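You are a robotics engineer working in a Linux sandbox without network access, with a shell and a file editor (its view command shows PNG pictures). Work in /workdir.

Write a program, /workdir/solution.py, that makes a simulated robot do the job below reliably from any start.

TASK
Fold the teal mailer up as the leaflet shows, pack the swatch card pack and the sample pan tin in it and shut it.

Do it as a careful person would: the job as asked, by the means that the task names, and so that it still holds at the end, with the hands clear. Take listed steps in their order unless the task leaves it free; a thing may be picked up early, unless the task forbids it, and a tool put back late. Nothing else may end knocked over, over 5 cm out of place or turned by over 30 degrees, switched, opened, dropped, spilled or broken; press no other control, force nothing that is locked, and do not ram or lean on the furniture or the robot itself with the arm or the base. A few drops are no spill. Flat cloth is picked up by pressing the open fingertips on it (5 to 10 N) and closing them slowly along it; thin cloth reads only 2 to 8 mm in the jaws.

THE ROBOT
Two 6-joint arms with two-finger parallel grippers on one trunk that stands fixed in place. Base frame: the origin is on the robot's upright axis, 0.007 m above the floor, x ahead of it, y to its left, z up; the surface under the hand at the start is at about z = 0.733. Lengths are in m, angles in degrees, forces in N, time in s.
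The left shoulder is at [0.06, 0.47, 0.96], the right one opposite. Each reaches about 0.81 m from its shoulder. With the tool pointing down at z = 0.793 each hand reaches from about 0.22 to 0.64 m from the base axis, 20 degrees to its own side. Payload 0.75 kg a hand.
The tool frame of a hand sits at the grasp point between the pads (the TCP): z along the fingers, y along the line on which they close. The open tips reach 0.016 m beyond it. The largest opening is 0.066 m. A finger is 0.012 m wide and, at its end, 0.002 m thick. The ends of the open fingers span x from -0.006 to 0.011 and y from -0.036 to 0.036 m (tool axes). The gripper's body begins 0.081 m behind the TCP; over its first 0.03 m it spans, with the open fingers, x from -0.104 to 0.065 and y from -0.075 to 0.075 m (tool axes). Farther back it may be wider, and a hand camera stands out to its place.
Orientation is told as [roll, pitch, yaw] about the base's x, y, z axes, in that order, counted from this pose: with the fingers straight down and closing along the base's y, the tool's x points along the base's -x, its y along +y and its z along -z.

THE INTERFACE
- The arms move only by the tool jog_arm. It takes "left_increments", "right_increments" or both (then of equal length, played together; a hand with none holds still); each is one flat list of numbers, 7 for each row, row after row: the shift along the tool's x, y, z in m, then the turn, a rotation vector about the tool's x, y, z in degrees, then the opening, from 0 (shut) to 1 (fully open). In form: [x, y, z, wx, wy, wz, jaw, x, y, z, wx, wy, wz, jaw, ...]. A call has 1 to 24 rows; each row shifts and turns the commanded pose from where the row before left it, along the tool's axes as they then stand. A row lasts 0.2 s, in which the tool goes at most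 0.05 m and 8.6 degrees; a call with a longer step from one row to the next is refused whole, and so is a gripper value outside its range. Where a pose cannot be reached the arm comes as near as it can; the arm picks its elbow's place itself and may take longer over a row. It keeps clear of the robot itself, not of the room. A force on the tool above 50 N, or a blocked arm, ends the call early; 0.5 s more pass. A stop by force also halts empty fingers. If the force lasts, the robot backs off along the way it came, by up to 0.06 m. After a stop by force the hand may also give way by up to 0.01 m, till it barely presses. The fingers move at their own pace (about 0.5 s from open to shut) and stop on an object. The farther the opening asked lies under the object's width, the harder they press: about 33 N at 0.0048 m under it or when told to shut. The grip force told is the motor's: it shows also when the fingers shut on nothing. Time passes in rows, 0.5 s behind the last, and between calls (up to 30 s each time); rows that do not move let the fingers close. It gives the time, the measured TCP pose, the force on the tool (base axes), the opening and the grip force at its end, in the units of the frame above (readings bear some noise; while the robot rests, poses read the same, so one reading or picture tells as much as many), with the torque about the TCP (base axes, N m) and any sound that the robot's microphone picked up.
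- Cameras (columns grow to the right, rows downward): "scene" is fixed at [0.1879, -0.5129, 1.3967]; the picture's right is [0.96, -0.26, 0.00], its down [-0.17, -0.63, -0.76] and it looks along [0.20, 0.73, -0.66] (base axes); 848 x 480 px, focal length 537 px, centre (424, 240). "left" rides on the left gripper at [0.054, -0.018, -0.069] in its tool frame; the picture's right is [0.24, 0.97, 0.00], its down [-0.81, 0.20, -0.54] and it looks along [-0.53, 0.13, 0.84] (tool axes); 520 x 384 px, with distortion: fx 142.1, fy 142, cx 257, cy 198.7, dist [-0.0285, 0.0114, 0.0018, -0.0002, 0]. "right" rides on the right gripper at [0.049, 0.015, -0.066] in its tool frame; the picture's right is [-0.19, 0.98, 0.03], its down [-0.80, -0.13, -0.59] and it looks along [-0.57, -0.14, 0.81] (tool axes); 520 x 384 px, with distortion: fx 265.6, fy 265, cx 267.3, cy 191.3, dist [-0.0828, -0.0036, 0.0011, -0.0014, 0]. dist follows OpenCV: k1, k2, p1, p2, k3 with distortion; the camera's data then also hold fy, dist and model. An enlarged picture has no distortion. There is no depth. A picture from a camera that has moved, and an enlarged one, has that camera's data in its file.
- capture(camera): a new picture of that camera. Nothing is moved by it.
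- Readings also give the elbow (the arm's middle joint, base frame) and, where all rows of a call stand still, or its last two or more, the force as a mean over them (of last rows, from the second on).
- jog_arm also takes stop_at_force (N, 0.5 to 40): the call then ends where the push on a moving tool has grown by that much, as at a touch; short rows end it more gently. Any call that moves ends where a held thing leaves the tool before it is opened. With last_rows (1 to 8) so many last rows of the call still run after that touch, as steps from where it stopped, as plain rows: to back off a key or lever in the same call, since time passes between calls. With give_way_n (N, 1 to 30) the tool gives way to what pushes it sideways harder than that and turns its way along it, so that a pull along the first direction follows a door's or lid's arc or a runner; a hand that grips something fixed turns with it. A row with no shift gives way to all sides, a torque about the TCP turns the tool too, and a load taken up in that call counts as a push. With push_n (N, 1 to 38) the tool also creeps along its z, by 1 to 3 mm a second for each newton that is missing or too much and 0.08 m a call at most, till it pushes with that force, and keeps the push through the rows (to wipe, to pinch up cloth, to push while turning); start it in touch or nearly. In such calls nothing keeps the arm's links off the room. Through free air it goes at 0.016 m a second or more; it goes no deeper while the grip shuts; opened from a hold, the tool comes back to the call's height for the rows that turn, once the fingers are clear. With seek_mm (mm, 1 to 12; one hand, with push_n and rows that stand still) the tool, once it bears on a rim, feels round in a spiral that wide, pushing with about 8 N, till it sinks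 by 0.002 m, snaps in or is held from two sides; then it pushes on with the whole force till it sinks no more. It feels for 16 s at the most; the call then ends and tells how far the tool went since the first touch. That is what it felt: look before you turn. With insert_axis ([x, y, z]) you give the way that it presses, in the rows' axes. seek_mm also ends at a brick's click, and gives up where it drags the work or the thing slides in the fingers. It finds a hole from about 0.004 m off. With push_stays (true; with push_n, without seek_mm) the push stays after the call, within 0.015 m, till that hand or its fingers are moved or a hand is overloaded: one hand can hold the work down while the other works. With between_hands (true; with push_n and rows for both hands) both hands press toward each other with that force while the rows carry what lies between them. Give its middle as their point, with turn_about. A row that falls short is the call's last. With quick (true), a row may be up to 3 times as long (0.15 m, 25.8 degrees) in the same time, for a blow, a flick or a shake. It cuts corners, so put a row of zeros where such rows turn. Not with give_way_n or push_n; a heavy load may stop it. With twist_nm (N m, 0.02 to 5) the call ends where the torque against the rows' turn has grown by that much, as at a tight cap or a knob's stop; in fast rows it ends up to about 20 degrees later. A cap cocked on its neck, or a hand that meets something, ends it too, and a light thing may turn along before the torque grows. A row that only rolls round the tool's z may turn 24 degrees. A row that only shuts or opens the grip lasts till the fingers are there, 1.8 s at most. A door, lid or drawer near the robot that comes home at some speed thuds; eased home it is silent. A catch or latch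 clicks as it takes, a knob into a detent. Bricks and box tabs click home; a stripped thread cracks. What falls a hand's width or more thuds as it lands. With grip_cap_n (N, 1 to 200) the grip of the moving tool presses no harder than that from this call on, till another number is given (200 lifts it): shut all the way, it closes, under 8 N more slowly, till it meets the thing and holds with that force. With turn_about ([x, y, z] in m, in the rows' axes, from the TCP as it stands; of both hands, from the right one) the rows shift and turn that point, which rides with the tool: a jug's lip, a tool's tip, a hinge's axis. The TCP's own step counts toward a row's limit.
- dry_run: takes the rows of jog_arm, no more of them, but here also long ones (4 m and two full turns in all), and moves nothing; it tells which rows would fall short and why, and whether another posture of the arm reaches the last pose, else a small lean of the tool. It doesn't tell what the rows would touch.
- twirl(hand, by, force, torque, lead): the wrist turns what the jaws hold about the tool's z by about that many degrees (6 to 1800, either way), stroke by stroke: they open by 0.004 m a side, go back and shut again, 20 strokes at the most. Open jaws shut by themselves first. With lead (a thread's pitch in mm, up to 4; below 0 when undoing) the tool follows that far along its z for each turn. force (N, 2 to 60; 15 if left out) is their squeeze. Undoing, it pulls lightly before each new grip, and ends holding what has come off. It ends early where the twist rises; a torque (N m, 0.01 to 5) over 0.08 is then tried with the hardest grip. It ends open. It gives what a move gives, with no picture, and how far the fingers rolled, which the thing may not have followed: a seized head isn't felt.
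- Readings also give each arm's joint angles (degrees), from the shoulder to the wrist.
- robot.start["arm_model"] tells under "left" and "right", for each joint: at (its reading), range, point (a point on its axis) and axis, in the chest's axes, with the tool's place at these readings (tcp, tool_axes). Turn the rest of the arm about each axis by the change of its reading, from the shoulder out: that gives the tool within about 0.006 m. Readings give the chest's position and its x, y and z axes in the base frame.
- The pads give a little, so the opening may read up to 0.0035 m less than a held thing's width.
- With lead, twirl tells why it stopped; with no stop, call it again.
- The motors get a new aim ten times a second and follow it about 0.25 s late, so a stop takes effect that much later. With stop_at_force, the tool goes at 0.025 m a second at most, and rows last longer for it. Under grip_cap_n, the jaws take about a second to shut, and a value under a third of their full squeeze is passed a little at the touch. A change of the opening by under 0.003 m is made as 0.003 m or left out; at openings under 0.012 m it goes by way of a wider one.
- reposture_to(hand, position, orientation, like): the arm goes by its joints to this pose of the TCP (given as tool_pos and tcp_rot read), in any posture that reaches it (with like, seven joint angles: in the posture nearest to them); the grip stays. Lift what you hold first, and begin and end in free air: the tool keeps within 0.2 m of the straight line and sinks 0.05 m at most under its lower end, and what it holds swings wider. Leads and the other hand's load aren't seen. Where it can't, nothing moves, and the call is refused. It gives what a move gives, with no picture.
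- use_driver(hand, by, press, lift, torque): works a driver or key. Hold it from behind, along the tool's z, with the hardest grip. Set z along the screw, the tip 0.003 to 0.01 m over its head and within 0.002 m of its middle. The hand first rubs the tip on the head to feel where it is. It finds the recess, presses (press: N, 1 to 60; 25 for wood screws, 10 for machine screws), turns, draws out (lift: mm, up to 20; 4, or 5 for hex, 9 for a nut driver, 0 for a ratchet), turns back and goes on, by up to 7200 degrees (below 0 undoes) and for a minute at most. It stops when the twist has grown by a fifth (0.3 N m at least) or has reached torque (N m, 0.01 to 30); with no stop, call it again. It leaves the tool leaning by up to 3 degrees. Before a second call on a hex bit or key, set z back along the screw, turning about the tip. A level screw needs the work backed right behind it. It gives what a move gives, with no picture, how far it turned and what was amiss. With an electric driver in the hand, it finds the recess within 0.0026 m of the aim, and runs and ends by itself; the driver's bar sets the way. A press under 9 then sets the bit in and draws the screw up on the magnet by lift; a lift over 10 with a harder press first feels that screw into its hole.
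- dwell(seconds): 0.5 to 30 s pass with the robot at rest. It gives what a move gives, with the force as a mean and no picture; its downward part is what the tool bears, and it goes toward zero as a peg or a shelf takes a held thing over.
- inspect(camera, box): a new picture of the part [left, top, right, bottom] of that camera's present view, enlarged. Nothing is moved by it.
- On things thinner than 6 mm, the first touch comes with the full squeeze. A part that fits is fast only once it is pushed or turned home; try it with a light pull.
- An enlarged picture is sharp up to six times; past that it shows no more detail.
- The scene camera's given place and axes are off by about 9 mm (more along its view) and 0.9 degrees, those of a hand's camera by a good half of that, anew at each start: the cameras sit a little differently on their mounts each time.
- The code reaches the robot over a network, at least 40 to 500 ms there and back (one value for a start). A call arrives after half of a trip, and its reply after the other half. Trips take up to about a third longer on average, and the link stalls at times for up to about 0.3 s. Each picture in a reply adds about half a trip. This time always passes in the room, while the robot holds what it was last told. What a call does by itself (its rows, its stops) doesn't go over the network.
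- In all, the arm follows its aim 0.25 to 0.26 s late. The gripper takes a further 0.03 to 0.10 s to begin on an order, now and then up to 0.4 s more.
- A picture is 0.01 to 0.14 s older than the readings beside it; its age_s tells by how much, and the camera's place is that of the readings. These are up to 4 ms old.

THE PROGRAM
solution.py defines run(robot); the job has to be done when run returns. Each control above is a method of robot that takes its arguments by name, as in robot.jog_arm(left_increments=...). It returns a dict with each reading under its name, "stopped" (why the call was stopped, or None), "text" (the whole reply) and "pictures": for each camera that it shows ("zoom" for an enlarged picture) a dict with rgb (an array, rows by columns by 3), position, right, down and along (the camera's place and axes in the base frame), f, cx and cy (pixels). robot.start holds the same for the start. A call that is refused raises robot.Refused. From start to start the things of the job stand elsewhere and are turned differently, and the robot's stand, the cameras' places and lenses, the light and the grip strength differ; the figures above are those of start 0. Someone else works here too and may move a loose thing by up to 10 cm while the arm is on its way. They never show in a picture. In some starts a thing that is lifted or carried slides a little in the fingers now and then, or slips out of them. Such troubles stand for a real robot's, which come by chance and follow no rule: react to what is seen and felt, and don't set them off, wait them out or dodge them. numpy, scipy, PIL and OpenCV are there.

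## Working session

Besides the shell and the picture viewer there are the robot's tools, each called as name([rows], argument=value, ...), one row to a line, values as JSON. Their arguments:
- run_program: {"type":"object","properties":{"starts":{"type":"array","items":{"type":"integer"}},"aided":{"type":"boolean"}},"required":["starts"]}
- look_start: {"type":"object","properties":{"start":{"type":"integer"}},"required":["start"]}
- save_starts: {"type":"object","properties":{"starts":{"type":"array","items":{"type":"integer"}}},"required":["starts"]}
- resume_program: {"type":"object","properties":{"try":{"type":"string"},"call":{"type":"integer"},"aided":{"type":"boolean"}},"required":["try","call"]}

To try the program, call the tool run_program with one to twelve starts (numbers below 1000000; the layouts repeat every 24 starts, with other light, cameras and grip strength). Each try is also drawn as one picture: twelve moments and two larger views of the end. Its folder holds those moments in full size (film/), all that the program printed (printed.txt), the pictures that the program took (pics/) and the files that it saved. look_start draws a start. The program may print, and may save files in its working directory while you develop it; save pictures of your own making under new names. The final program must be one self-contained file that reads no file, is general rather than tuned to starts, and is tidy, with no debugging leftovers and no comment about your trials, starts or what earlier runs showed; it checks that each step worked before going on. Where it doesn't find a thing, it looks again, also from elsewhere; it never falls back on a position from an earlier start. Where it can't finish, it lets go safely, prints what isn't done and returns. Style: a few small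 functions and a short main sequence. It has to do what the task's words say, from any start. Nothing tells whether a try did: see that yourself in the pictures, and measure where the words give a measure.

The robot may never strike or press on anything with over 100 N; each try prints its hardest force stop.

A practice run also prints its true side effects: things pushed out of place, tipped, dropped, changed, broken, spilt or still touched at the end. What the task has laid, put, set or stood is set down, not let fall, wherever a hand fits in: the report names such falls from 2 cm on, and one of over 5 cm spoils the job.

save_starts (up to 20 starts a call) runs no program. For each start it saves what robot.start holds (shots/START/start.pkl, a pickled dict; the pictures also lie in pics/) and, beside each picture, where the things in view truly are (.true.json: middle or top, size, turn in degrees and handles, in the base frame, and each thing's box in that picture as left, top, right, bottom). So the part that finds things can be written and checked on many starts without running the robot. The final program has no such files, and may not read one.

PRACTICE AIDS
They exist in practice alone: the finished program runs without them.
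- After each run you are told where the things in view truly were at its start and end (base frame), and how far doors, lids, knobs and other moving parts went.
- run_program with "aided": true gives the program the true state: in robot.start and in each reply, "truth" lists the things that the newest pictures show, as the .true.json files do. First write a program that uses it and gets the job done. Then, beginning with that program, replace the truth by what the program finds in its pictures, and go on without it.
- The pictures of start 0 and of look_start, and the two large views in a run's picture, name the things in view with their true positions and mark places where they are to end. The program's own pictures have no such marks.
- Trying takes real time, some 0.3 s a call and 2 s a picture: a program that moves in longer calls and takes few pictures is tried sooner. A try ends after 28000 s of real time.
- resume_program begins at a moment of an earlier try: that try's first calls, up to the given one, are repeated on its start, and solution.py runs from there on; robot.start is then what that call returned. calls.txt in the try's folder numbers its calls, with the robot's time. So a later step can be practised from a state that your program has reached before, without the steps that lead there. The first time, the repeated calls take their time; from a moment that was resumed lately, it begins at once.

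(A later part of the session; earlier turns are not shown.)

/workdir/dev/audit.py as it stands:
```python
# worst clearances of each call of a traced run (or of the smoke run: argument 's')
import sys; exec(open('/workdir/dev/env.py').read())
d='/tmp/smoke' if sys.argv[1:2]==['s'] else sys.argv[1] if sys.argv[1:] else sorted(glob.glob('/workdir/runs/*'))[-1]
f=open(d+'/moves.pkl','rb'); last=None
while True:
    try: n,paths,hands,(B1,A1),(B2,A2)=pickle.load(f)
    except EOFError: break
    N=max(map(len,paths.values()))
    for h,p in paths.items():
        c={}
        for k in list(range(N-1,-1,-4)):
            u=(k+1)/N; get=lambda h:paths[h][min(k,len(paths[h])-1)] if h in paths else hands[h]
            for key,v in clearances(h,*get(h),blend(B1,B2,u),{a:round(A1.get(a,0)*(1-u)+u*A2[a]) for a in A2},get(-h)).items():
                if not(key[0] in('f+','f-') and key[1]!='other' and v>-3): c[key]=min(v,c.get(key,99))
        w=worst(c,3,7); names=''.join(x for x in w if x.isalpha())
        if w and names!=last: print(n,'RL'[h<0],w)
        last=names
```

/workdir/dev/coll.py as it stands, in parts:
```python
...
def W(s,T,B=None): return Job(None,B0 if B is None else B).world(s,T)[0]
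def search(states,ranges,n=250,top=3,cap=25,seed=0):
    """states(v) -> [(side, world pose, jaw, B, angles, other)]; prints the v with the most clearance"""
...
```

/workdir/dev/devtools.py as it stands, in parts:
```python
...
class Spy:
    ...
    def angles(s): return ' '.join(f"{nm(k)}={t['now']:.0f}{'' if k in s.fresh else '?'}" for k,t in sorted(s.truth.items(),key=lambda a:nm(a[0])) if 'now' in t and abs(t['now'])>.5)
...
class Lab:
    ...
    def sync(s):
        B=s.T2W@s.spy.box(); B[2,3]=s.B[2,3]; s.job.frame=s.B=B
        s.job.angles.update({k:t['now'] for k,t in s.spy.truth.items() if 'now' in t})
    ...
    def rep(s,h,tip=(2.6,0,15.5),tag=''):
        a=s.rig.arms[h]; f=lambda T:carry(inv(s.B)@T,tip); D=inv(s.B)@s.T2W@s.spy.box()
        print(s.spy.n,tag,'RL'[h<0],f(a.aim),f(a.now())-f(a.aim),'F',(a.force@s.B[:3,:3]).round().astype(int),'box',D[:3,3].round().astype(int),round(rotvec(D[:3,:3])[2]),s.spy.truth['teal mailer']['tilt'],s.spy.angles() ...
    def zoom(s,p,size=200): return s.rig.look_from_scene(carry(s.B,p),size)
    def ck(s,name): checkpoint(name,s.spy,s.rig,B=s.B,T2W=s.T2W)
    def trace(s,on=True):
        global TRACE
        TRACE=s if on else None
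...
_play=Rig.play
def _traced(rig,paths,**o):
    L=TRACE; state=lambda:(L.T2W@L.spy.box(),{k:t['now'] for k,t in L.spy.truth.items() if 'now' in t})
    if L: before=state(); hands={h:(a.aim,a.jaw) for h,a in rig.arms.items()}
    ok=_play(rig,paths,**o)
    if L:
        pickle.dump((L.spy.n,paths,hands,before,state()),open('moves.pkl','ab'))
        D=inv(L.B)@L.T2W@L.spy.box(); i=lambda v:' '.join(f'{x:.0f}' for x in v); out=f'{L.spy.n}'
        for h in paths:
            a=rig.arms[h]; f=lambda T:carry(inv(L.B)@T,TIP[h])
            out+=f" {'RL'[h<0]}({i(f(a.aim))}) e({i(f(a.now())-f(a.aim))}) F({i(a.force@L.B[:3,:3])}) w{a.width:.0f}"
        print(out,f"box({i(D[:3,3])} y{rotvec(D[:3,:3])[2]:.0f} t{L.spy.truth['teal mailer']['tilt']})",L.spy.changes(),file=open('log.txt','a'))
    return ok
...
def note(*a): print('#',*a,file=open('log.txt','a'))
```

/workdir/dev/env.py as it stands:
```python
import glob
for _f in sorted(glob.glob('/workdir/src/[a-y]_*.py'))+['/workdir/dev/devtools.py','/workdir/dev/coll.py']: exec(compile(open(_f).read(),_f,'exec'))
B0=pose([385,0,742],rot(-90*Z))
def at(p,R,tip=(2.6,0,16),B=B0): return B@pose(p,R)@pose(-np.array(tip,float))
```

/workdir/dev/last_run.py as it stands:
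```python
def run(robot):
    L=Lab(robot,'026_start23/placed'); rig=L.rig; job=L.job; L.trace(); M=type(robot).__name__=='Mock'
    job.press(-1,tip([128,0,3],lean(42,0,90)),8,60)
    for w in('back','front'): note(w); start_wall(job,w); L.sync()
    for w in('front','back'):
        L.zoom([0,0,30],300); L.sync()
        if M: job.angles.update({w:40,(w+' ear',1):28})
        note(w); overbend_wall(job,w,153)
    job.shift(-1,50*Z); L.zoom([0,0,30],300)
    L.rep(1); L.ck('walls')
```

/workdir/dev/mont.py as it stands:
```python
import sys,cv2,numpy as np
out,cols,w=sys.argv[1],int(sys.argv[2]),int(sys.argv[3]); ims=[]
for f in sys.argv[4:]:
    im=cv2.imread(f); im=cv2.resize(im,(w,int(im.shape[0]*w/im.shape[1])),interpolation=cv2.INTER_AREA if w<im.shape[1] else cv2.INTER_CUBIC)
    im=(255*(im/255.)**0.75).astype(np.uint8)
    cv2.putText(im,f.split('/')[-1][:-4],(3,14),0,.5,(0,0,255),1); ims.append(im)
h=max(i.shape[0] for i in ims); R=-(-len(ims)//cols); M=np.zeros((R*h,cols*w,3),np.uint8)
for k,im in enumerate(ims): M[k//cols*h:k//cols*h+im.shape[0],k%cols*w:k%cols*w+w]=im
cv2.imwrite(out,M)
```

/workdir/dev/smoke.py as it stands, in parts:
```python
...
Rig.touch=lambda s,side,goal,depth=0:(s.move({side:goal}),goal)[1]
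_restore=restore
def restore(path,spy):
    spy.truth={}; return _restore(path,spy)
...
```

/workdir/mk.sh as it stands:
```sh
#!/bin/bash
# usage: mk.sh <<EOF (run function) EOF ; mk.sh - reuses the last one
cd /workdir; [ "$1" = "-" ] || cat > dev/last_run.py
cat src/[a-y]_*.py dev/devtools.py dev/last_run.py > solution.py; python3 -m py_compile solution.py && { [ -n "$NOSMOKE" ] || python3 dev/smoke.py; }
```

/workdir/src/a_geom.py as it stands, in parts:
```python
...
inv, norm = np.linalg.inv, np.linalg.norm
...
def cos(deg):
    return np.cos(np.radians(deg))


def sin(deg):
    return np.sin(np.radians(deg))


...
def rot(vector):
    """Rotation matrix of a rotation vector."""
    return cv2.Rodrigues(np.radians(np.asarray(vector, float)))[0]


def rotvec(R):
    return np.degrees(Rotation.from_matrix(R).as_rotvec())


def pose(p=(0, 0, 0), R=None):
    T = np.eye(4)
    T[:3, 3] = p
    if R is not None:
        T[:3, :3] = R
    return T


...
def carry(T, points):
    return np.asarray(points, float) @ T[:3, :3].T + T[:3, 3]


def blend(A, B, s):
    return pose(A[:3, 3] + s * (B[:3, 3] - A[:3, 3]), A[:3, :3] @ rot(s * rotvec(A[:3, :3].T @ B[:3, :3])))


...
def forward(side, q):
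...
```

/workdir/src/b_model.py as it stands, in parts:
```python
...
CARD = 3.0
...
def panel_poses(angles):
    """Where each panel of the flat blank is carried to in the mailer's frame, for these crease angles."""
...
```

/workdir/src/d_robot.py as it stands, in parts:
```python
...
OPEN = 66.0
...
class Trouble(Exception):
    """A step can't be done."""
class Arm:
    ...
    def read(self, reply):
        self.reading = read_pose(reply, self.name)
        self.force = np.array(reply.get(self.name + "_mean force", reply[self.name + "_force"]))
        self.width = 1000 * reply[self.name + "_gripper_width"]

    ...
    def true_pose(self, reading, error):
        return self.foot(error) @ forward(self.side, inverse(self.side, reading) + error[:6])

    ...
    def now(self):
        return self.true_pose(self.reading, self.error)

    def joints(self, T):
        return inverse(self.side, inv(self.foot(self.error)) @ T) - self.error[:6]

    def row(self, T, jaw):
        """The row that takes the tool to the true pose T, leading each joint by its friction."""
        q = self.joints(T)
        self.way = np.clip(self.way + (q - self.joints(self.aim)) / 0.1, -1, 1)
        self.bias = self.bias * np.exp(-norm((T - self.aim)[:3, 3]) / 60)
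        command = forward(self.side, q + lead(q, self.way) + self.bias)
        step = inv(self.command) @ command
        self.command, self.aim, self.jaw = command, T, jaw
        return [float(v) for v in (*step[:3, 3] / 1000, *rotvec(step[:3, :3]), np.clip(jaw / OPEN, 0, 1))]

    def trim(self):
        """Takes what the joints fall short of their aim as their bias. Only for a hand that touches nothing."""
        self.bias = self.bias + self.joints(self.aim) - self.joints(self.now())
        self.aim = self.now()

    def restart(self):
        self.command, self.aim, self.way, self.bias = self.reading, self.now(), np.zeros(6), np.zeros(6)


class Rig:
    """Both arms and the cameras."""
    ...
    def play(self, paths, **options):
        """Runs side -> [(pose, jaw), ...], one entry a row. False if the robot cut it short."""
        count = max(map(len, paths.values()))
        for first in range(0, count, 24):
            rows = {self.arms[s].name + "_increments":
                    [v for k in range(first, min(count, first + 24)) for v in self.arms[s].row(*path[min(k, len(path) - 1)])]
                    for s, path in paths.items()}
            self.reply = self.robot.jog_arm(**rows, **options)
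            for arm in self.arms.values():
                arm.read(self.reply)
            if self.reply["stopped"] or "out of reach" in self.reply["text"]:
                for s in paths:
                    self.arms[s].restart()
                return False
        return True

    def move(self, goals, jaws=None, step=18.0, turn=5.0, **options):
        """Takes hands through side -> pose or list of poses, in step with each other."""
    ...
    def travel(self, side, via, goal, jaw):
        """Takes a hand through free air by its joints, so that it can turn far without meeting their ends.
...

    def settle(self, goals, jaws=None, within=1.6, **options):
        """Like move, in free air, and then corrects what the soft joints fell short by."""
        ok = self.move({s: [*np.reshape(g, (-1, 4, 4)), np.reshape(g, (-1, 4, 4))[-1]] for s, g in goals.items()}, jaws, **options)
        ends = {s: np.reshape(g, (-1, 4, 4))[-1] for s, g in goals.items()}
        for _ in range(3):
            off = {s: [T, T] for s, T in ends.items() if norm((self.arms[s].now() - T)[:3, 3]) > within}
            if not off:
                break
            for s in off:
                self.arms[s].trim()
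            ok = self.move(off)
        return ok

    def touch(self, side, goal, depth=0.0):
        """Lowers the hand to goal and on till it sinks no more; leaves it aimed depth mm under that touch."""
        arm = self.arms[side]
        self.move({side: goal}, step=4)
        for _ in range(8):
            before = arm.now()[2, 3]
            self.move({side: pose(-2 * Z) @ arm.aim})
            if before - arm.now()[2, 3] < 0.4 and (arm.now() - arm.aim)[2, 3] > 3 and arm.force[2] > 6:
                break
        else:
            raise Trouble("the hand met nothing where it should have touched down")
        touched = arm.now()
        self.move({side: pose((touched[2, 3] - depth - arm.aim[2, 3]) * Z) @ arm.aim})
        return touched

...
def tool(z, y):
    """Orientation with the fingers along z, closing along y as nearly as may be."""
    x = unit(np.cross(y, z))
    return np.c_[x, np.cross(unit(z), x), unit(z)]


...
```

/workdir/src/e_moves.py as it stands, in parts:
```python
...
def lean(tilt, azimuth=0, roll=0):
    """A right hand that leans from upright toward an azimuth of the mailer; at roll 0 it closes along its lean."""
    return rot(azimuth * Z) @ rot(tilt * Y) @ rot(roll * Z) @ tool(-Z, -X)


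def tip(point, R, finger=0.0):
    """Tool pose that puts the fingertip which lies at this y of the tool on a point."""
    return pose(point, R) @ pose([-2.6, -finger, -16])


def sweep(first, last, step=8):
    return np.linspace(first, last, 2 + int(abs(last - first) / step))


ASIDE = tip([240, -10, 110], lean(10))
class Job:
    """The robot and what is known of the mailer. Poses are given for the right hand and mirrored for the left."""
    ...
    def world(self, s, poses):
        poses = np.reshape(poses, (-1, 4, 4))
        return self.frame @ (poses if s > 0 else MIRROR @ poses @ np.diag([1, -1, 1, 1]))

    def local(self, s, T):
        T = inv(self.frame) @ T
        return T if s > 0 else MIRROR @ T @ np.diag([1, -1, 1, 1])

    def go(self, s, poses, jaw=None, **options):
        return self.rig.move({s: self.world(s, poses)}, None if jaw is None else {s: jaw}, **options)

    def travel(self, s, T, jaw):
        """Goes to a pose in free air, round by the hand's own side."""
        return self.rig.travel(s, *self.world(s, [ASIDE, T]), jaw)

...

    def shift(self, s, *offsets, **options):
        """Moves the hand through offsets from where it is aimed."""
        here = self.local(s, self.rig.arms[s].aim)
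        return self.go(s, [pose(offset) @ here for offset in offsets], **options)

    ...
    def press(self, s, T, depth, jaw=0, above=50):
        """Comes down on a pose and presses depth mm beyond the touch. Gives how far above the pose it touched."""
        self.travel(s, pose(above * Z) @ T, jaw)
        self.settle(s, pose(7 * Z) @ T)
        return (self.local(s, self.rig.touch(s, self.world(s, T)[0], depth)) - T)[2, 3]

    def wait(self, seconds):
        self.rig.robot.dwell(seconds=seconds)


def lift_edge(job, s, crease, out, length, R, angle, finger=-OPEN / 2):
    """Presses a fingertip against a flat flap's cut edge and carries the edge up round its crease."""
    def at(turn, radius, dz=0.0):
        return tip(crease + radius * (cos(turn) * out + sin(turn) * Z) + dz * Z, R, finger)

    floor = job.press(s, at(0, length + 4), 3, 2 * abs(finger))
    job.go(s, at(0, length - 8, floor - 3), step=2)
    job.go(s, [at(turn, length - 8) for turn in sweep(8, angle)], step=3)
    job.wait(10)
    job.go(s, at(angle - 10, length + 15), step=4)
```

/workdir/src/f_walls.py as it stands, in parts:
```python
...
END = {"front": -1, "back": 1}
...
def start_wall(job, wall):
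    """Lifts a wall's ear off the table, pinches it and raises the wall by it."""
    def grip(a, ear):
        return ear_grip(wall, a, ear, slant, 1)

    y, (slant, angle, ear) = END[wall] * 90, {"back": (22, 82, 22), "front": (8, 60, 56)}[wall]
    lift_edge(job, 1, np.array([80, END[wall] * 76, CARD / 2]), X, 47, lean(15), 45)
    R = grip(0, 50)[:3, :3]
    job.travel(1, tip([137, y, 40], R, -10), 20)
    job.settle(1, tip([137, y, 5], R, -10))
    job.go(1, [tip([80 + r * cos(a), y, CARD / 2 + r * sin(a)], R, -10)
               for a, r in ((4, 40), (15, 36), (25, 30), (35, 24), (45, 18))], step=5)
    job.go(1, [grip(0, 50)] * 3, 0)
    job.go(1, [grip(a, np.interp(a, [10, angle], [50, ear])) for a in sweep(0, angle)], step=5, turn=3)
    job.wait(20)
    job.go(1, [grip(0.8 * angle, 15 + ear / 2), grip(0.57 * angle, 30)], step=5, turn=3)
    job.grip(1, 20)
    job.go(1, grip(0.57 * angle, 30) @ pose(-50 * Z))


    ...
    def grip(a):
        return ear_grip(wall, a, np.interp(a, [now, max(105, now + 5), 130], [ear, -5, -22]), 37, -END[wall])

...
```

resume_program(try="026_start23", call=44, aided=true)

```text
start 23: the program ran to its end; ended at 441 s after 100 calls; force stops 2, the hardest at 54 N; side effects: none; picture: runs/032_start23/film.png
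truly, at the start (base frame, m): teal mailer middle [0.37, 0.098, 0.749], turned -97.0 degrees; swatch card pack middle [0.332, -0.267, 0.756], turned 110.0 degrees; teal mailer inside top [0.374, 0.097, 0.751], turned -97.0 degrees; sample pan tin middle [0.589, 0.262, 0.758], turned -125.0 degrees; teal mailer right inner wall middle [0.349, -0.077, 0.749], turned to -0.0 degrees (shut 90.0, open 0.0); teal mailer right wall top middle [0.353, -0.046, 0.749], turned to -0.0 degrees (shut 90.0, open 0.0); teal mailer right outer wall middle [0.357, -0.014, 0.749], turned to -0.0 degrees (shut 90.0, open 0.0); teal mailer right front ear middle [0.279, 0.005, 0.749], turned to -0.0 degrees (shut 90.0, open 0.0); teal mailer right back ear middle [0.436, -0.013, 0.749], turned to 0.0 degrees (shut 90.0, open 0.0); teal mailer right lid wing middle [0.518, -0.013, 0.749], turned to 0.0 degrees (shut 90.0, open 0.0); teal mailer left front ear middle [0.303, 0.209, 0.749], turned to -0.0 degrees (shut 90.0, open 0.0); teal mailer front wall middle [0.29, 0.107, 0.749], turned to -0.0 degrees (shut 90.0, open 0.0); teal mailer back wall middle [0.45, 0.088, 0.749], turned to -0.0 degrees (shut 90.0, open 0.0); teal mailer left outer wall middle [0.383, 0.21, 0.749], turned to -0.0 degrees (shut 90.0, open 0.0); teal mailer left wall top middle [0.387, 0.242, 0.749], turned to -0.0 degrees (shut 90.0, open 0.0); teal mailer left inner wall middle [0.391, 0.273, 0.749], turned to -0.0 degrees (shut 90.0, open 0.0)
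truly, at the end (base frame, m): teal mailer middle [0.392, 0.02, 0.749], turned -94.0 degrees; swatch card pack middle [0.324, -0.277, 0.756], turned 104.0 degrees; teal mailer inside top [0.396, 0.019, 0.751], turned -94.0 degrees; sample pan tin middle [0.589, 0.262, 0.758], turned -125.0 degrees; teal mailer right back ear middle [0.456, -0.088, 0.769], turned to 9.0 degrees (shut 90.0, open 0.0); teal mailer left wall top middle [0.403, 0.164, 0.75], turned to 0.5 degrees (shut 90.0, open 0.0); teal mailer left outer wall middle [0.401, 0.132, 0.749], turned to -0.0 degrees (shut 90.0, open 0.0); teal mailer right wall top middle [0.381, -0.125, 0.75], turned to -0.0 degrees (shut 90.0, open 0.0); teal mailer right inner wall middle [0.378, -0.156, 0.75], turned to 0.0 degrees (shut 90.0, open 0.0); teal mailer left inner wall middle [0.406, 0.195, 0.75], turned to -0.0 degrees (shut 90.0, open 0.0); teal mailer right outer wall middle [0.383, -0.093, 0.75], turned to 0.0 degrees (shut 90.0, open 0.0); teal mailer right lid wing middle [0.523, -0.084, 0.814], turned to 0.0 degrees (shut 90.0, open 0.0); teal mailer left back ear middle [0.473, 0.116, 0.766], turned to 0.7 degrees (shut 90.0, open 0.0); teal mailer left front ear middle [0.321, 0.128, 0.75], turned to 1.4 degrees (shut 90.0, open 0.0); teal mailer left lid wing middle [0.537, 0.102, 0.814], turned to 0.4 degrees (shut 90.0, open 0.0); teal mailer right front ear middle [0.305, -0.076, 0.75], turned to 1.1 degrees (shut 90.0, open 0.0)
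truly, parts that move: teal mailer right inner wall turns from 90 (shut) to 0 (open) degrees: -0 at the start, -0 to -0 on the way, 0 at the end; teal mailer right wall top turns from 90 (shut) to 0 (open) degrees: -0 at the start, -0.1 to 0.2 on the way, -0 at the end; teal mailer right outer wall turns from 90 (shut) to 0 (open) degrees: -0 at the start, -0.2 to -0 on the way, 0 at the end; teal mailer right front ear turns from 90 (shut) to 0 (open) degrees: -0 at the start, -0.2 to 1.2 on the way, 1.1 at the end; teal mailer right back ear turns from 90 (shut) to 0 (open) degrees: 0 at the start, -2.5 to 54.4 on the way, 9 at the end; teal mailer right lid wing turns from 90 (shut) to 0 (open) degrees: 0 at the start, 0 to 0 on the way, 0 at the end; teal mailer left front ear turns from 90 (shut) to 0 (open) degrees: -0 at the start, -0 to 4.1 on the way, 1.4 at the end; teal mailer front wall turns from 90 (shut) to 0 (open) degrees: -0 at the start, -0.1 to 0.1 on the way, 0 at the end
  !! 97 stops so far: 1, the hardest at 54 N | stopped in row 12 (right hand): the force on the tool passed its limit at 54 N (the readings are from after the stop); the commande
  !! 98 stops so far: 1, the hardest at 54 N
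  !! 99 stops so far: 1, the hardest at 54 N
143  R [137.8  59.6  70.4] [  6.   -7.6 -24.6] F [-4  7 -5] box [ 0 -2  0] -1 0 Lbe=1 Lfe=1 Rbe=9 Rfe=1 back=36?
CHECKPOINT walls call 144 t 441.2
```

```bash
cd /workdir && ./lg | grep -E '=|#'; python3 dev/audit.py; python3 dev/mont.py view/m.png 3 500 $(ls -d runs/* | tail -1)/pics/*zoom.png
```

```text
# back
64 R(76 76 38) e(12 5 -3) F(16 -8 4) w66 box(2 4 1 y1 t0) Rbe=33
66 R(99 76 46) e(-1 -1 -2) F(-9 10 -2) w66 box(2 5 1 y1 t0) Rbe=15
70 R(85 90 21) e(2 2 -3) F(9 -13 3) w20 box(2 5 1 y1 t0) Rbe=42
71 R(92 90 15) e(-1 3 -1) F(-7 13 0) w2 box(2 5 1 y1 t0) Rbe=49
73 R(97 50 41) e(1 2 -2) F(-2 6 4) w2 box(3 3 1 y0 t0) Rbe=22 back=81
75 R(96 71 36) e(2 0 -2) F(4 -7 4) w2 box(3 2 1 y0 t0) Rbe=30 back=46
76 R(96 71 36) e(2 0 -2) F(4 -7 4) w20 box(3 2 1 y0 t0) Rbe=26 back=42
# front
# front
# back
128 R(96 75 33) e(11 -5 -21) F(16 -13 12) w23 box(0 0 1 y0 t0) Rbe=39
129 R(96 75 33) e(1 -6 -14) F(3 0 -3) w24 box(0 0 3 y0 t2) Lfe=2 Lout=2 Rbe=54
130 R(96 75 33) e(2 -3 -7) F(0 -1 -4) w24 box(0 0 7 y0 t4) Lfe=4 Lout=4 Rbe=44
131 R(96 75 33) e(1 1 -3) F(0 3 -4) w24 box(0 0 8 y0 t5) Rbe=42
132 R(96 75 33) e(0 1 -1) F(-1 3 -4) w0 box(0 0 2 y0 t1) Lfe=1 Lout=1 Rbe=36
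134 R(97 36 37) e(4 -4 -14) F(-3 7 -6) w0 box(1 -2 4 y-1 t3) Lout=3 Rbe=54
135 R(97 20 25) e(5 -4 -8) F(13 -6 30) w0 box(1 -2 1 y-2 t0) Lout=0 Rbe=28
139 R(98 54 40) e(5 -8 -21) F(3 -7 4) w0 box(1 -2 0 y-2 t0) Rbe=7 back=38
140 R(98 54 40) e(5 -8 -21) F(3 -8 4) w24 box(1 -2 0 y-1 t0) Rbe=-2 back=36
141 R(137 60 70) e(5 -8 -25) F(-4 8 -6) w24 box(1 -2 1 y-1 t0) Rbe=9
70 R f-/Rbe=-4
73 R f-/Rbe=-5
100 R d405/table=2
102 R d405/table=5 d405/Rinn=7
109 R f-/table=-35 wrist/platform=-84 rail/table=-71
110 R f-/table=-35 rail/table=-72 wrist/platform=-59
114 R wrist/platform=-1
115 R f-/table=-19 rail/table=-68 wrist/platform=-58
116 R joint/q4lo=-2 wrist/platform=-3 rail/Rinn=3
118 R rail/Rinn=4 wrist/platform=5
119 R joint/q5=-6 wrist/platform=-5
120 R wrist/platform=-4
130 R f-/Rbe=-6
134 R f-/Rbe=-6 f+/Rbe=-4
135 R rail/Rinn=3 rail/table=7
```

View /workdir/view/m.png

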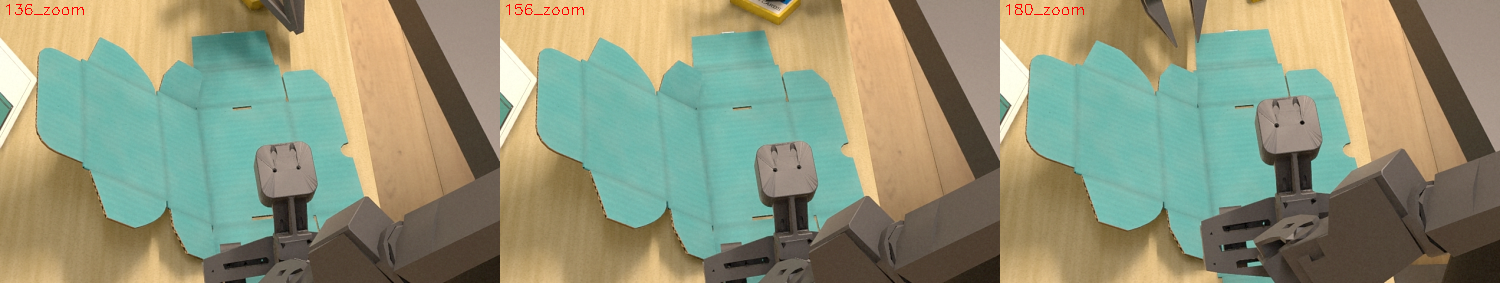

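```bash
cd /workdir && ./lg | awk '($1>=56 && $1<=66) || ($1>=80 && $1<=99)'; cat runs/032_start23/printed.txt | head -3
```

```text
56 R(99 76 17) e(0 -2 -3) F(-1 2 2) w66 box(1 1 0 y-1 t0) 
57 R(99 76 17) e(1 1 -1) F(1 -1 -6) w66 box(1 1 0 y-1 t0) 
58 R(99 76 17) e(-1 0 0) F(-7 10 -3) w66 box(1 1 0 y-1 t0) 
59 R(99 76 10) e(-2 -1 2) F(-2 2 3) w66 box(1 1 0 y-1 t0) 
60 R(99 76 8) e(-2 -1 2) F(-1 2 3) w66 box(1 1 0 y0 t0) 
61 R(99 76 6) e(-2 -1 4) F(2 -1 6) w66 box(1 1 0 y0 t0) 
62 R(99 76 7) e(-1 -2 3) F(5 -6 2) w66 box(1 1 0 y0 t0) 
63 R(87 76 7) e(9 0 2) F(23 -21 13) w66 box(1 1 1 y0 t0) 
64 R(76 76 38) e(12 5 -3) F(16 -8 4) w66 box(2 4 1 y1 t0) Rbe=33
66 R(99 76 46) e(-1 -1 -2) F(-9 10 -2) w66 box(2 5 1 y1 t0) Rbe=15
80 R(99 -76 60) e(0 1 0) F(5 -4 2) w66 box(0 1 1 y0 t0) 
81 R(99 -76 17) e(-2 0 -1) F(-1 1 4) w66 box(0 1 1 y0 t0) 
82 R(99 -76 17) e(2 0 0) F(-6 6 -3) w66 box(0 1 1 y0 t0) 
83 R(99 -76 17) e(-3 1 3) F(5 -4 1) w66 box(0 1 1 y0 t0) 
84 R(99 -76 17) e(2 -3 -3) F(-2 1 4) w66 box(0 1 1 y0 t0) 
85 R(99 -76 10) e(2 -2 -1) F(2 -1 11) w66 box(0 1 1 y0 t0) 
86 R(99 -76 8) e(2 -2 1) F(4 -1 16) w66 box(0 1 1 y0 t0) 
87 R(99 -76 6) e(2 -2 3) F(3 0 22) w66 box(0 1 1 y0 t0) 
88 R(99 -76 6) e(2 -2 3) F(7 -4 20) w66 box(0 1 1 y0 t0) 
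89 R(87 -76 6) e(13 -1 2) F(34 -16 28) w66 box(0 1 1 y0 t0) 
90 R(76 -76 38) e(1 0 -2) F(1 0 -5) w66 box(0 1 1 y0 t0) 
92 R(99 -76 46) e(0 0 -1) F(-7 5 -4) w66 box(0 1 1 y0 t0) 
94 R(129 -90 46) e(1 0 -1) F(0 2 3) w20 box(0 1 1 y0 t0) 
95 R(129 -90 11) e(1 0 -2) F(4 -4 4) w20 box(0 1 1 y0 t0) 
96 R(129 -90 11) e(-1 1 0) F(-5 4 -5) w20 box(0 1 1 y0 t0) 
97 R(115 -88 10) e(0 0 0) F(5 -2 8) w20 box(-1 2 1 y0 t0) 
98 R(92 -90 15) e(-1 1 0) F(4 -3 4) w0 box(-3 3 1 y-1 t0) 
  !! 97 stops so far: 1, the hardest at 54 N | stopped in row 12 (right hand): the force on the tool passed its limit at 54 N (the readings are from after the stop); the commande
  !! 98 stops so far: 1, the hardest at 54 N
  !! 99 stops so far: 1, the hardest at 54 N
```

```bash
cd /workdir && python3 - <<'E'
s=open('src/d_robot.py').read()
a=s.index('    def settle('); b=s.index('    def touch(')
s=s[:a]+'''    def settle(self, side, goal, within=1.3):
        """Goes to a pose in free air, and comes at it anew while the soft joints fall short of it."""
        arm = self.arms[side]
        self.move({side: [goal] * 2})
        for gain in (1, 0.7, 0.5, 0.5):
            if norm((arm.now() - goal)[:3, 3]) < within:
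                break
            arm.bias = arm.bias + gain * (arm.joints(goal) - arm.joints(arm.now()))
            short = arm.true_pose(forward(side, arm.joints(goal) - np.copysign(0.25, arm.way)), arm.error)
            self.move({side: [short, short, blend(short, goal, 0.5), goal, goal]})

'''+s[b:]
a=s.index('    def trim('); b=s.index('    def restart(')
s=s[:a]+s[b:]
s=s.replace("np.exp(-norm((T - self.aim)[:3, 3]) / 60)","np.exp(-max(norm((T - self.aim)[:3, 3]) - 3, 0) / 40)")
s=s.replace('''                    self.arms[s].restart()
                return False
        return True
''','''                    self.arms[s].restart()
                raise Trouble(self.reply["stopped"] or "a pose was out of reach")
''').replace(" False if the robot cut it short.","")
open('src/d_robot.py','w').write(s)
s=open('src/e_moves.py').read()
a=s.index('    def settle('); b=s.index('    def shift(')
s=s[:a]+'''    def settle(self, s, T):
        self.rig.settle(s, self.world(s, T)[0])

    def hand(self, s):
        return self.local(s, self.rig.arms[s].now())

'''+s[b:]
s=s[:s.index('def lift_edge')]+'''def lift_edge(job, s, crease, length, angle=45):
    """Presses a fingertip against the cut edge of a flat side flap and carries the edge up round its crease."""
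    def at(turn, radius, dz=0.0):
        return tip(np.array([*crease, CARD / 2 + dz]) + radius * (cos(turn) * X + sin(turn) * Z), lean(15), -OPEN / 2)

    for attempt in range(5):
        floor = job.press(s, at(0, length + 3 + attempt % 3), 2, OPEN)
        job.go(s, at(0, length - 9, floor - 2), step=2)
        job.go(s, at(0, length - 9, floor + 3), step=0.3)
        job.go(s, [at(turn, length - 8) for turn in sweep(10, angle)], step=3)
        if norm((job.hand(s) - at(0, 0))[[0, 2], 3]) > length - 3:
            job.wait(10)
            return job.go(s, at(angle - 10, length + 15), step=4)
    raise Trouble("a flap won't come up off the table")


'''
s=s.replace('''        return self.rig.travel(s, *self.world(s, [ASIDE, T]), jaw)''','''        step = inv(self.hand(s)) @ T
        if norm(step[:3, 3]) < 60 and norm(rotvec(step[:3, :3])) < 20:
            return self.go(s, T, jaw)
        self.rig.travel(s, *self.world(s, [ASIDE, T]), jaw)''')
open('src/e_moves.py','w').write(s)
s=open('dev/devtools.py').read()
s=s.replace("    ok=_play(rig,paths,**o)\n","    ok=None\n    try: _play(rig,paths,**o)\n    except Trouble as e: ok=e\n").replace("    return ok\nRig.play","    if ok: raise ok\nRig.play")
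s+='''MOCK=False
'''
open('dev/devtools.py','w').write(s)
s=open('dev/smoke.py').read()
s=s.replace("_restore=restore\n","MOCK=True; Rig.settle=lambda s,side,goal,within=0:s.move({side:goal})\n_le=lift_edge\ndef lift_edge(*a,**k):\n    h=Job.hand; Job.hand=lambda j,s:pose(20*X)@h(j,s); _le(*a,**k); Job.hand=h\n_restore=restore\n")
open('dev/smoke.py','w').write(s)
E
./mk.sh -
```

```text
Traceback (most recent call last):
  File "/workdir/dev/smoke.py", line 35, in <module>
    with contextlib.redirect_stdout(io.StringIO()): run(m)
                                                    ~~~^^^
  File "<string>", line 753, in run
  File "<string>", line 627, in start_wall
  File "/workdir/dev/smoke.py", line 30, in lift_edge
    h=Job.hand; Job.hand=lambda j,s:pose(20*X)@h(j,s); _le(*a,**k); Job.hand=h
                                                       ~~~^^^^^^^^
TypeError: lift_edge() takes from 4 to 5 positional arguments but 7 were given
```

```bash
cd /workdir && sed -i 's/lift_edge(job, 1, np.array(\[80, END\[wall\] \* 76, CARD \/ 2\]), X, 47, lean(15), 45)/lift_edge(job, 1, (80, END[wall] * 76), 47)/' src/f_walls.py && ./mk.sh -
```

```text
smoke ok 75 []
```

resume_program(try="026_start23", call=44, aided=true)

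```text
start 23: the program ran to its end; ended at 451 s after 98 calls; force stops 0; side effects: none; picture: runs/033_start23/film.png
truly, at the start (base frame, m): teal mailer middle [0.37, 0.098, 0.749], turned -97.0 degrees; swatch card pack middle [0.332, -0.267, 0.756], turned 110.0 degrees; teal mailer inside top [0.374, 0.097, 0.751], turned -97.0 degrees; sample pan tin middle [0.589, 0.262, 0.758], turned -125.0 degrees; teal mailer right inner wall middle [0.349, -0.077, 0.749], turned to -0.0 degrees (shut 90.0, open 0.0); teal mailer right wall top middle [0.353, -0.046, 0.749], turned to -0.0 degrees (shut 90.0, open 0.0); teal mailer right outer wall middle [0.357, -0.014, 0.749], turned to -0.0 degrees (shut 90.0, open 0.0); teal mailer right front ear middle [0.279, 0.005, 0.749], turned to -0.0 degrees (shut 90.0, open 0.0); teal mailer right back ear middle [0.436, -0.013, 0.749], turned to 0.0 degrees (shut 90.0, open 0.0); teal mailer right lid wing middle [0.518, -0.013, 0.749], turned to 0.0 degrees (shut 90.0, open 0.0); teal mailer left front ear middle [0.303, 0.209, 0.749], turned to -0.0 degrees (shut 90.0, open 0.0); teal mailer front wall middle [0.29, 0.107, 0.749], turned to -0.0 degrees (shut 90.0, open 0.0); teal mailer back wall middle [0.45, 0.088, 0.749], turned to -0.0 degrees (shut 90.0, open 0.0); teal mailer left outer wall middle [0.383, 0.21, 0.749], turned to -0.0 degrees (shut 90.0, open 0.0); teal mailer left wall top middle [0.387, 0.242, 0.749], turned to -0.0 degrees (shut 90.0, open 0.0); teal mailer left inner wall middle [0.391, 0.273, 0.749], turned to -0.0 degrees (shut 90.0, open 0.0)
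truly, at the end (base frame, m): teal mailer middle [0.394, 0.018, 0.75], turned -92.0 degrees; swatch card pack middle [0.332, -0.267, 0.756], turned 110.0 degrees; teal mailer inside top [0.398, 0.017, 0.751], turned -92.0 degrees; sample pan tin middle [0.589, 0.262, 0.758], turned -125.0 degrees; teal mailer left wall top middle [0.4, 0.162, 0.75], turned to 1.3 degrees (shut 90.0, open 0.0); teal mailer left outer wall middle [0.399, 0.13, 0.749], turned to -0.0 degrees (shut 90.0, open 0.0); teal mailer right back ear middle [0.445, -0.087, 0.777], turned to -3.7 degrees (shut 90.0, open 0.0); teal mailer right lid wing middle [0.451, -0.078, 0.857], turned to 0.0 degrees (shut 90.0, open 0.0); teal mailer left inner wall middle [0.401, 0.194, 0.75], turned to -0.0 degrees (shut 90.0, open 0.0); teal mailer left front ear middle [0.341, 0.122, 0.777], turned to -10.7 degrees (shut 90.0, open 0.0); teal mailer left back ear middle [0.456, 0.117, 0.777], turned to -10.3 degrees (shut 90.0, open 0.0); teal mailer left lid wing middle [0.458, 0.108, 0.857], turned to 0.1 degrees (shut 90.0, open 0.0); teal mailer right wall top middle [0.388, -0.127, 0.75], turned to 0.1 degrees (shut 90.0, open 0.0); teal mailer right inner wall middle [0.387, -0.159, 0.751], turned to -0.0 degrees (shut 90.0, open 0.0); teal mailer right outer wall middle [0.389, -0.095, 0.75], turned to 0.7 degrees (shut 90.0, open 0.0); teal mailer right front ear middle [0.335, -0.082, 0.777], turned to -3.8 degrees (shut 90.0, open 0.0)
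truly, parts that move: teal mailer right inner wall turns from 90 (shut) to 0 (open) degrees: -0 at the start, -0 to -0 on the way, -0 at the end; teal mailer right wall top turns from 90 (shut) to 0 (open) degrees: -0 at the start, -0 to 0.2 on the way, 0.1 at the end; teal mailer right outer wall turns from 90 (shut) to 0 (open) degrees: -0 at the start, -0 to 0.9 on the way, 0.7 at the end; teal mailer right front ear turns from 90 (shut) to 0 (open) degrees: -0 at the start, -22.3 to 55.2 on the way, -3.8 at the end; teal mailer right back ear turns from 90 (shut) to 0 (open) degrees: 0 at the start, -21.2 to 49.8 on the way, -3.7 at the end; teal mailer right lid wing turns from 90 (shut) to 0 (open) degrees: 0 at the start, 0 to 0 on the way, 0 at the end; teal mailer left front ear turns from 90 (shut) to 0 (open) degrees: -0 at the start, -23.2 to 0.6 on the way, -10.7 at the end; teal mailer front wall turns from 90 (shut) to 0 (open) degrees: -0 at the start, -0 to 144.8 on the way, 86.4 at the end
141  R [137.8  59.6  70.4] [-0.4 -0.6 -3. ] F [-4  7 -5] box [-1 -1  1] 0 0 Lbe=-10 Lfe=-11 Ltop=1 Rbe=-4 Rfe=-4 Rout=1 back=85? front=86?
CHECKPOINT walls call 142 t 450.8
```

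```bash
cd /workdir && ./lg | grep -E '=|#| 76 |-76 '; python3 dev/audit.py
```

```text
# back
56 R(98 76 60) e(-1 -2 -1) F(8 -9 1) w66 box(0 0 0 y0 t0) 
57 R(98 76 17) e(0 -3 -3) F(1 -1 4) w66 box(0 0 0 y0 t0) 
58 R(98 76 17) e(0 0 -1) F(-2 4 2) w66 box(0 0 0 y0 t0) 
59 R(98 76 10) e(-1 -1 -1) F(6 -6 5) w66 box(0 0 0 y0 t0) 
60 R(98 76 8) e(-1 -1 1) F(5 -5 6) w66 box(0 0 0 y0 t0) 
61 R(98 76 6) e(-1 -1 3) F(5 -5 8) w66 box(0 0 0 y0 t0) 
62 R(98 76 8) e(-1 -1 2) F(-6 7 1) w66 box(0 0 0 y0 t0) 
63 R(86 76 8) e(8 4 1) F(21 -17 10) w66 box(0 1 1 y0 t0) 
64 R(86 76 13) e(8 5 -4) F(3 5 -2) w66 box(0 2 1 y0 t0) 
65 R(76 76 38) e(9 7 0) F(14 -8 4) w66 box(1 3 1 y1 t0) Rbe=38
67 R(99 76 46) e(0 0 0) F(-9 9 -3) w66 box(1 3 1 y1 t0) Rbe=18
70 R(129 90 11) e(-1 0 -2) F(5 -12 5) w20 box(1 3 1 y1 t0) Rbe=16
74 R(85 90 21) e(3 2 0) F(9 -12 3) w20 box(1 3 1 y1 t0) Rbe=44
75 R(92 90 15) e(1 3 2) F(-4 11 0) w2 box(1 4 1 y1 t0) Rbe=50
77 R(97 50 41) e(3 2 -1) F(-1 4 4) w2 box(1 3 1 y0 t0) Rbe=23 back=80
79 R(96 71 36) e(3 0 0) F(5 -8 6) w2 box(1 3 0 y0 t0) Rbe=30 back=46
80 R(96 71 36) e(3 0 -1) F(4 -7 4) w20 box(1 3 1 y0 t0) Rbe=26 back=42
# front
84 R(98 -76 60) e(0 1 0) F(7 -4 2) w66 box(1 0 1 y0 t0) 
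85 R(98 -76 17) e(0 -1 0) F(-1 1 2) w66 box(1 0 1 y0 t0) 
86 R(98 -76 10) e(1 -1 -1) F(0 0 3) w66 box(1 0 1 y0 t0) 
87 R(98 -76 8) e(1 -1 1) F(0 0 7) w66 box(1 0 1 y0 t0) 
88 R(98 -76 6) e(1 -1 3) F(6 -3 13) w66 box(1 0 1 y0 t0) 
89 R(98 -76 7) e(1 -1 2) F(-1 2 2) w66 box(1 0 1 y0 t0) 
90 R(86 -76 7) e(12 0 1) F(30 -15 23) w66 box(1 0 1 y0 t0) 
91 R(86 -76 12) e(9 0 -4) F(15 -6 -2) w66 box(1 0 1 y0 t0) 
92 R(76 -76 38) e(13 1 -6) F(21 -7 3) w66 box(1 0 1 y0 t0) Rfe=30
94 R(99 -76 46) e(0 0 -1) F(-7 5 -4) w66 box(0 0 1 y0 t0) Rfe=24
97 R(129 -90 11) e(0 0 -2) F(4 -3 5) w20 box(0 0 1 y0 t0) Rfe=17
98 R(129 -90 11) e(0 1 -1) F(3 -4 4) w20 box(0 0 1 y0 t0) Rfe=18
99 R(85 -90 21) e(2 1 -2) F(7 -4 3) w20 box(1 0 1 y0 t0) Rfe=44
100 R(92 -90 15) e(0 1 1) F(-3 2 3) w2 box(0 0 1 y0 t0) Rfe=49
102 R(90 -58 42) e(0 0 0) F(4 -7 3) w2 box(1 1 1 y0 t0) Rfe=55 front=60
104 R(96 -78 31) e(0 1 0) F(-4 6 -7) w2 box(1 1 1 y0 t1) Rfe=29 front=33
# front
116 R(97 -36 37) e(0 0 2) F(4 -7 3) w2 box(0 0 1 y1 t0) Rfe=-14 front=118
117 R(97 -20 25) e(0 -1 6) F(11 -12 9) w3 box(1 2 1 y1 t0) Lfe=-16 Rfe=-20 front=144
119 R(97 -20 25) e(0 -1 5) F(7 -9 8) w3 box(0 2 0 y1 t0) Lfe=-23 Rfe=-22 front=145
121 R(98 -54 40) e(1 2 1) F(-3 6 -5) w2 box(1 1 1 y1 t0) Lfe=-11 Ltop=1 Rfe=-9 front=89
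122 R(98 -54 40) e(0 0 0) F(-3 5 -6) w24 box(1 1 0 y1 t0) Rfe=-4 front=86
# back
130 R(96 75 33) e(0 0 -1) F(3 -5 3) w2 box(0 0 0 y0 t0) Rbe=25 back=40
132 R(97 36 37) e(1 0 0) F(-3 6 -5) w2 box(0 0 1 y0 t0) Rbe=-15
133 R(97 20 25) e(1 3 5) F(-1 5 6) w3 box(0 -1 1 y0 t0) Lbe=-16 Rbe=-20
135 R(97 20 25) e(1 3 5) F(-3 4 8) w3 box(0 -1 0 y0 t0) Lbe=-22
137 R(98 54 40) e(1 0 -1) F(5 -8 3) w2 box(0 -1 1 y0 t0) Lbe=-10 Rbe=-9
138 R(98 54 40) e(1 -1 -1) F(3 -8 4) w24 box(0 -1 1 y0 t0) Rbe=-4 back=85
77 R f-/Rbe=-4
102 R d405/table=2
104 R d405/table=4 d405/Rinn=5
117 R f-/Rfe=-4 f+/Rfe=-3 rail/Rinn=3
119 R f-/Rfe=-4 rail/Rinn=3
121 R f-/Rfe=-4
133 R rail/Rinn=1 rail/table=7
135 R rail/Rinn=2
```

```bash
cd /workdir; cat > /tmp/a.py <<'E'
exec(open('/workdir/dev/env.py').read())
B=pose([385,0,742],rot(-90*Z))
H=W(-1,tip([128,0,3],lean(42,0,90)),B)
for wall in('back','front'):
    e=END[wall]; n=wall+' ear',1
    def st(v):
        out=[]
        for a,d in((-10,14),(45,8),(90,2),(145,0)):
            A={'back':90,'front':90,('back ear',1):83,n:a}; p=carry(panel_poses(A)[n],[119,e*84,-d])
            out.append((1,W(1,tip(p,lean(*v[:3])),B),0,B,A,(H,60)))
        return out
    print(wall); search(st,[(0,65),(-60,40),(-180,180)],n=200,top=4)
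E
python3 /tmp/a.py
```

```text
back
[ 65. -15.  84.] 9 f+/Rbe=3 cam/Rinn=12 | cam/Rinn=12 cam/table=14 | cam/Rinn=9 cam/table=14 | rail/Rfe=9 body/Rwin=9
[ 52. -25. -96.] 6 f-/Rbe=1 d405/table=10 | d405/table=10 | d405/table=10 cam/Rwin=13 | cam/Rwin=5 d405/Rinn=6
[ 47. -51. -46.] 1 f-/Rbe=-0 joint/q3=-0 | joint/q3=9 joint/q4lo=12 | joint/q4lo=12 | rail/Rfe=4 rail/Rwin=9
[ 49. -21.  15.] 8 f+/Rbe=2 f-/Rbe=2 |  |  | f+/Rbe=2 d405/Rwin=8
front
[ 56.   6. -19.] 12 f+/Rfe=4 f-/Rfe=4 | rail/table=19 | rail/Rwin=11 rail/Rinn=11 | f+/Rfe=3 rail/Rinn=11
[  0.  30. 144.] 0  | f-/Rfe=2 cam/Rwin=16 | cam/lid=-0 cam/Rwin=0 | f+/Rfe=-0 f-/Rfe=3
[60.  6. 68.] 13 f-/Rfe=4 cam/table=20 | cam/table=20 | cam/Rinn=13 cam/table=20 | rail/Rwin=13 f+/Rfe=3
[60.  6. 66.] 13 f-/Rfe=4 |  | cam/Rinn=13 d405/Rwin=19 | f+/Rfe=3 rail/Rwin=13
```

```bash
cd /workdir && cat > src/g_sides.py <<'E'
# ---------------------------------------------------------------- the ears and the side walls

def hold_flat(job, s):
    """Holds the mailer down by a flat side panel."""
    job.press(s, tip([128, 0, CARD], lean(42, 0, 90)), 8, 60)


def hold_front(job, s):
    """Pinches the front wall, sets it upright and presses the mailer down by it."""
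    def at(angle, height):
        return panel_poses({"front": angle})["front"] @ tip([42, -51.5 - height, CARD / 2], tool([-1, 1, 0], Z))

    job.travel(s, at(job.angles["front"], 85), 36)
    job.settle(s, at(job.angles["front"], 40))
    job.grip(s, 0)
    job.go(s, at(88, 36))


def let_go(job, s):
    job.shift(s, 4 * Z)
    job.grip(s, max(30, job.rig.arms[s].jaw))
    job.shift(s, 45 * Z)


def fold_ear(job, s, wall, angle):
    """Sweeps an ear of an upright wall round to an angle with a fingertip, and holds it there."""
    def at(turn, gap=0.0, out=38):
        poses = panel_poses({wall: job.angles[wall], (wall + " ear", 1): turn})
        azimuth = 4 if e < 0 else np.interp(turn, [0, 100], [0, -22])
        return tip(carry(poses[wall + " ear", 1], [80 + out, e * 84, -gap]), lean(52, azimuth, 15 * e))

    e, now = END[wall], job.angles[wall + " ear", s]
    job.travel(s, at(now, 18, 70) @ pose(-20 * Z), 0)
    job.go(s, at(now, 18))
    job.go(s, [at(turn, 2) for turn in sweep(now, angle)], step=8)
    job.wait(25)
    job.go(s, [at(turn, 2) for turn in sweep(angle, 55)], step=8)
    job.go(s, at(55, 2) @ pose(-45 * Z))


E
./mk.sh <<'E'
def run(robot):
    L=Lab(robot,'033_start23/walls'); rig=L.rig; job=L.job; L.trace()
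    hold_flat(job,-1)
    for w in('back','front'): note(w); fold_ear(job,1,w,145); L.sync()
    let_go(job,-1); job.go(-1,ASIDE@pose(R=rot(-60*Z))); hold_front(job,1); L.zoom([0,0,30],300)
    for w in('back','front'): note(w); fold_ear(job,-1,w,145); L.sync()
    L.zoom([0,0,30],300)
    L.rep(1); L.ck('ears')
E
python3 dev/audit.py s | grep -v 'f[+-]/'
```

```text
smoke ok 42 []
150 R cam/Rfe=5 d405/Rwin=7
157 R d405/Rwin=7
174 L d405/Lwin=7
181 L d405/Lwin=7
```

resume_program(try="033_start23", call=142, aided=true)

```text
start 23: the program ran to its end; ended at 682 s after 49 calls; force stops 0; side effects: post box front is still touched; post box right front ear is still touched; picture: runs/034_start23/film.png
truly, at the start (base frame, m): teal mailer middle [0.37, 0.098, 0.749], turned -97.0 degrees; swatch card pack middle [0.332, -0.267, 0.756], turned 110.0 degrees; teal mailer inside top [0.374, 0.097, 0.751], turned -97.0 degrees; sample pan tin middle [0.589, 0.262, 0.758], turned -125.0 degrees; teal mailer right inner wall middle [0.349, -0.077, 0.749], turned to -0.0 degrees (shut 90.0, open 0.0); teal mailer right wall top middle [0.353, -0.046, 0.749], turned to -0.0 degrees (shut 90.0, open 0.0); teal mailer right outer wall middle [0.357, -0.014, 0.749], turned to -0.0 degrees (shut 90.0, open 0.0); teal mailer right front ear middle [0.279, 0.005, 0.749], turned to -0.0 degrees (shut 90.0, open 0.0); teal mailer right back ear middle [0.436, -0.013, 0.749], turned to 0.0 degrees (shut 90.0, open 0.0); teal mailer right lid wing middle [0.518, -0.013, 0.749], turned to 0.0 degrees (shut 90.0, open 0.0); teal mailer left front ear middle [0.303, 0.209, 0.749], turned to -0.0 degrees (shut 90.0, open 0.0); teal mailer front wall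 middle [0.29, 0.107, 0.749], turned to -0.0 degrees (shut 90.0, open 0.0); teal mailer back wall middle [0.45, 0.088, 0.749], turned to -0.0 degrees (shut 90.0, open 0.0); teal mailer left outer wall middle [0.383, 0.21, 0.749], turned to -0.0 degrees (shut 90.0, open 0.0); teal mailer left wall top middle [0.387, 0.242, 0.749], turned to -0.0 degrees (shut 90.0, open 0.0); teal mailer left inner wall middle [0.391, 0.273, 0.749], turned to -0.0 degrees (shut 90.0, open 0.0)
truly, at the end (base frame, m): teal mailer middle [0.399, 0.018, 0.75], turned -91.0 degrees; swatch card pack middle [0.332, -0.267, 0.756], turned 110.0 degrees; teal mailer inside top [0.403, 0.018, 0.752], turned -91.0 degrees; sample pan tin middle [0.589, 0.262, 0.758], turned -125.0 degrees; teal mailer right front ear middle [0.367, -0.065, 0.778], turned to 81.1 degrees (shut 90.0, open 0.0); teal mailer front wall middle [0.347, 0.019, 0.779], turned to 87.8 degrees (shut 90.0, open 0.0); teal mailer left wall top middle [0.403, 0.162, 0.752], turned to 0.7 degrees (shut 90.0, open 0.0); teal mailer left inner wall middle [0.404, 0.194, 0.752], turned to -0.0 degrees (shut 90.0, open 0.0); teal mailer left outer wall middle [0.402, 0.13, 0.752], turned to -0.4 degrees (shut 90.0, open 0.0); teal mailer left front ear middle [0.371, 0.098, 0.78], turned to 90.1 degrees (shut 90.0, open 0.0); teal mailer right outer wall middle [0.396, -0.095, 0.75], turned to 0.9 degrees (shut 90.0, open 0.0); teal mailer right back ear middle [0.437, -0.066, 0.783], turned to 82.9 degrees (shut 90.0, open 0.0); teal mailer left back ear middle [0.441, 0.098, 0.785], turned to 84.1 degrees (shut 90.0, open 0.0); teal mailer right wall top middle [0.395, -0.127, 0.75], turned to 0.4 degrees (shut 90.0, open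 0.0); teal mailer back wall middle [0.461, 0.016, 0.778], turned to 70.1 degrees (shut 90.0, open 0.0); teal mailer left lid wing middle [0.49, 0.107, 0.853], turned to 0.1 degrees (shut 90.0, open 0.0)
truly, parts that move: teal mailer right inner wall turns from 90 (shut) to 0 (open) degrees: -0 at the start, -0 to 0.2 on the way, 0.2 at the end; teal mailer right wall top turns from 90 (shut) to 0 (open) degrees: -0 at the start, -0 to 0.4 on the way, 0.4 at the end; teal mailer right outer wall turns from 90 (shut) to 0 (open) degrees: -0 at the start, -0 to 0.9 on the way, 0.9 at the end; teal mailer right front ear turns from 90 (shut) to 0 (open) degrees: -0 at the start, -22.3 to 139.1 on the way, 81.1 at the end; teal mailer right back ear turns from 90 (shut) to 0 (open) degrees: 0 at the start, -21.2 to 140 on the way, 82.9 at the end; teal mailer right lid wing turns from 90 (shut) to 0 (open) degrees: 0 at the start, 0 to 0 on the way, 0 at the end; teal mailer left front ear turns from 90 (shut) to 0 (open) degrees: -0 at the start, -23.2 to 150.5 on the way, 90.1 at the end; teal mailer front wall turns from 90 (shut) to 0 (open) degrees: -0 at the start, -0 to 144.8 on the way, 87.8 at the end
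190  R [ 43.5 -57.5  37.8] [-2.6  3.9  6.5] F [ 5 -3 11] box [0 0 1] 0 1 Lbe=84 Lfe=90 Ltop=1 Rbe=83 Rfe=81 Rout=1 back=70 front=88 lid=-1?
CHECKPOINT ears call 191 t 682.4
```

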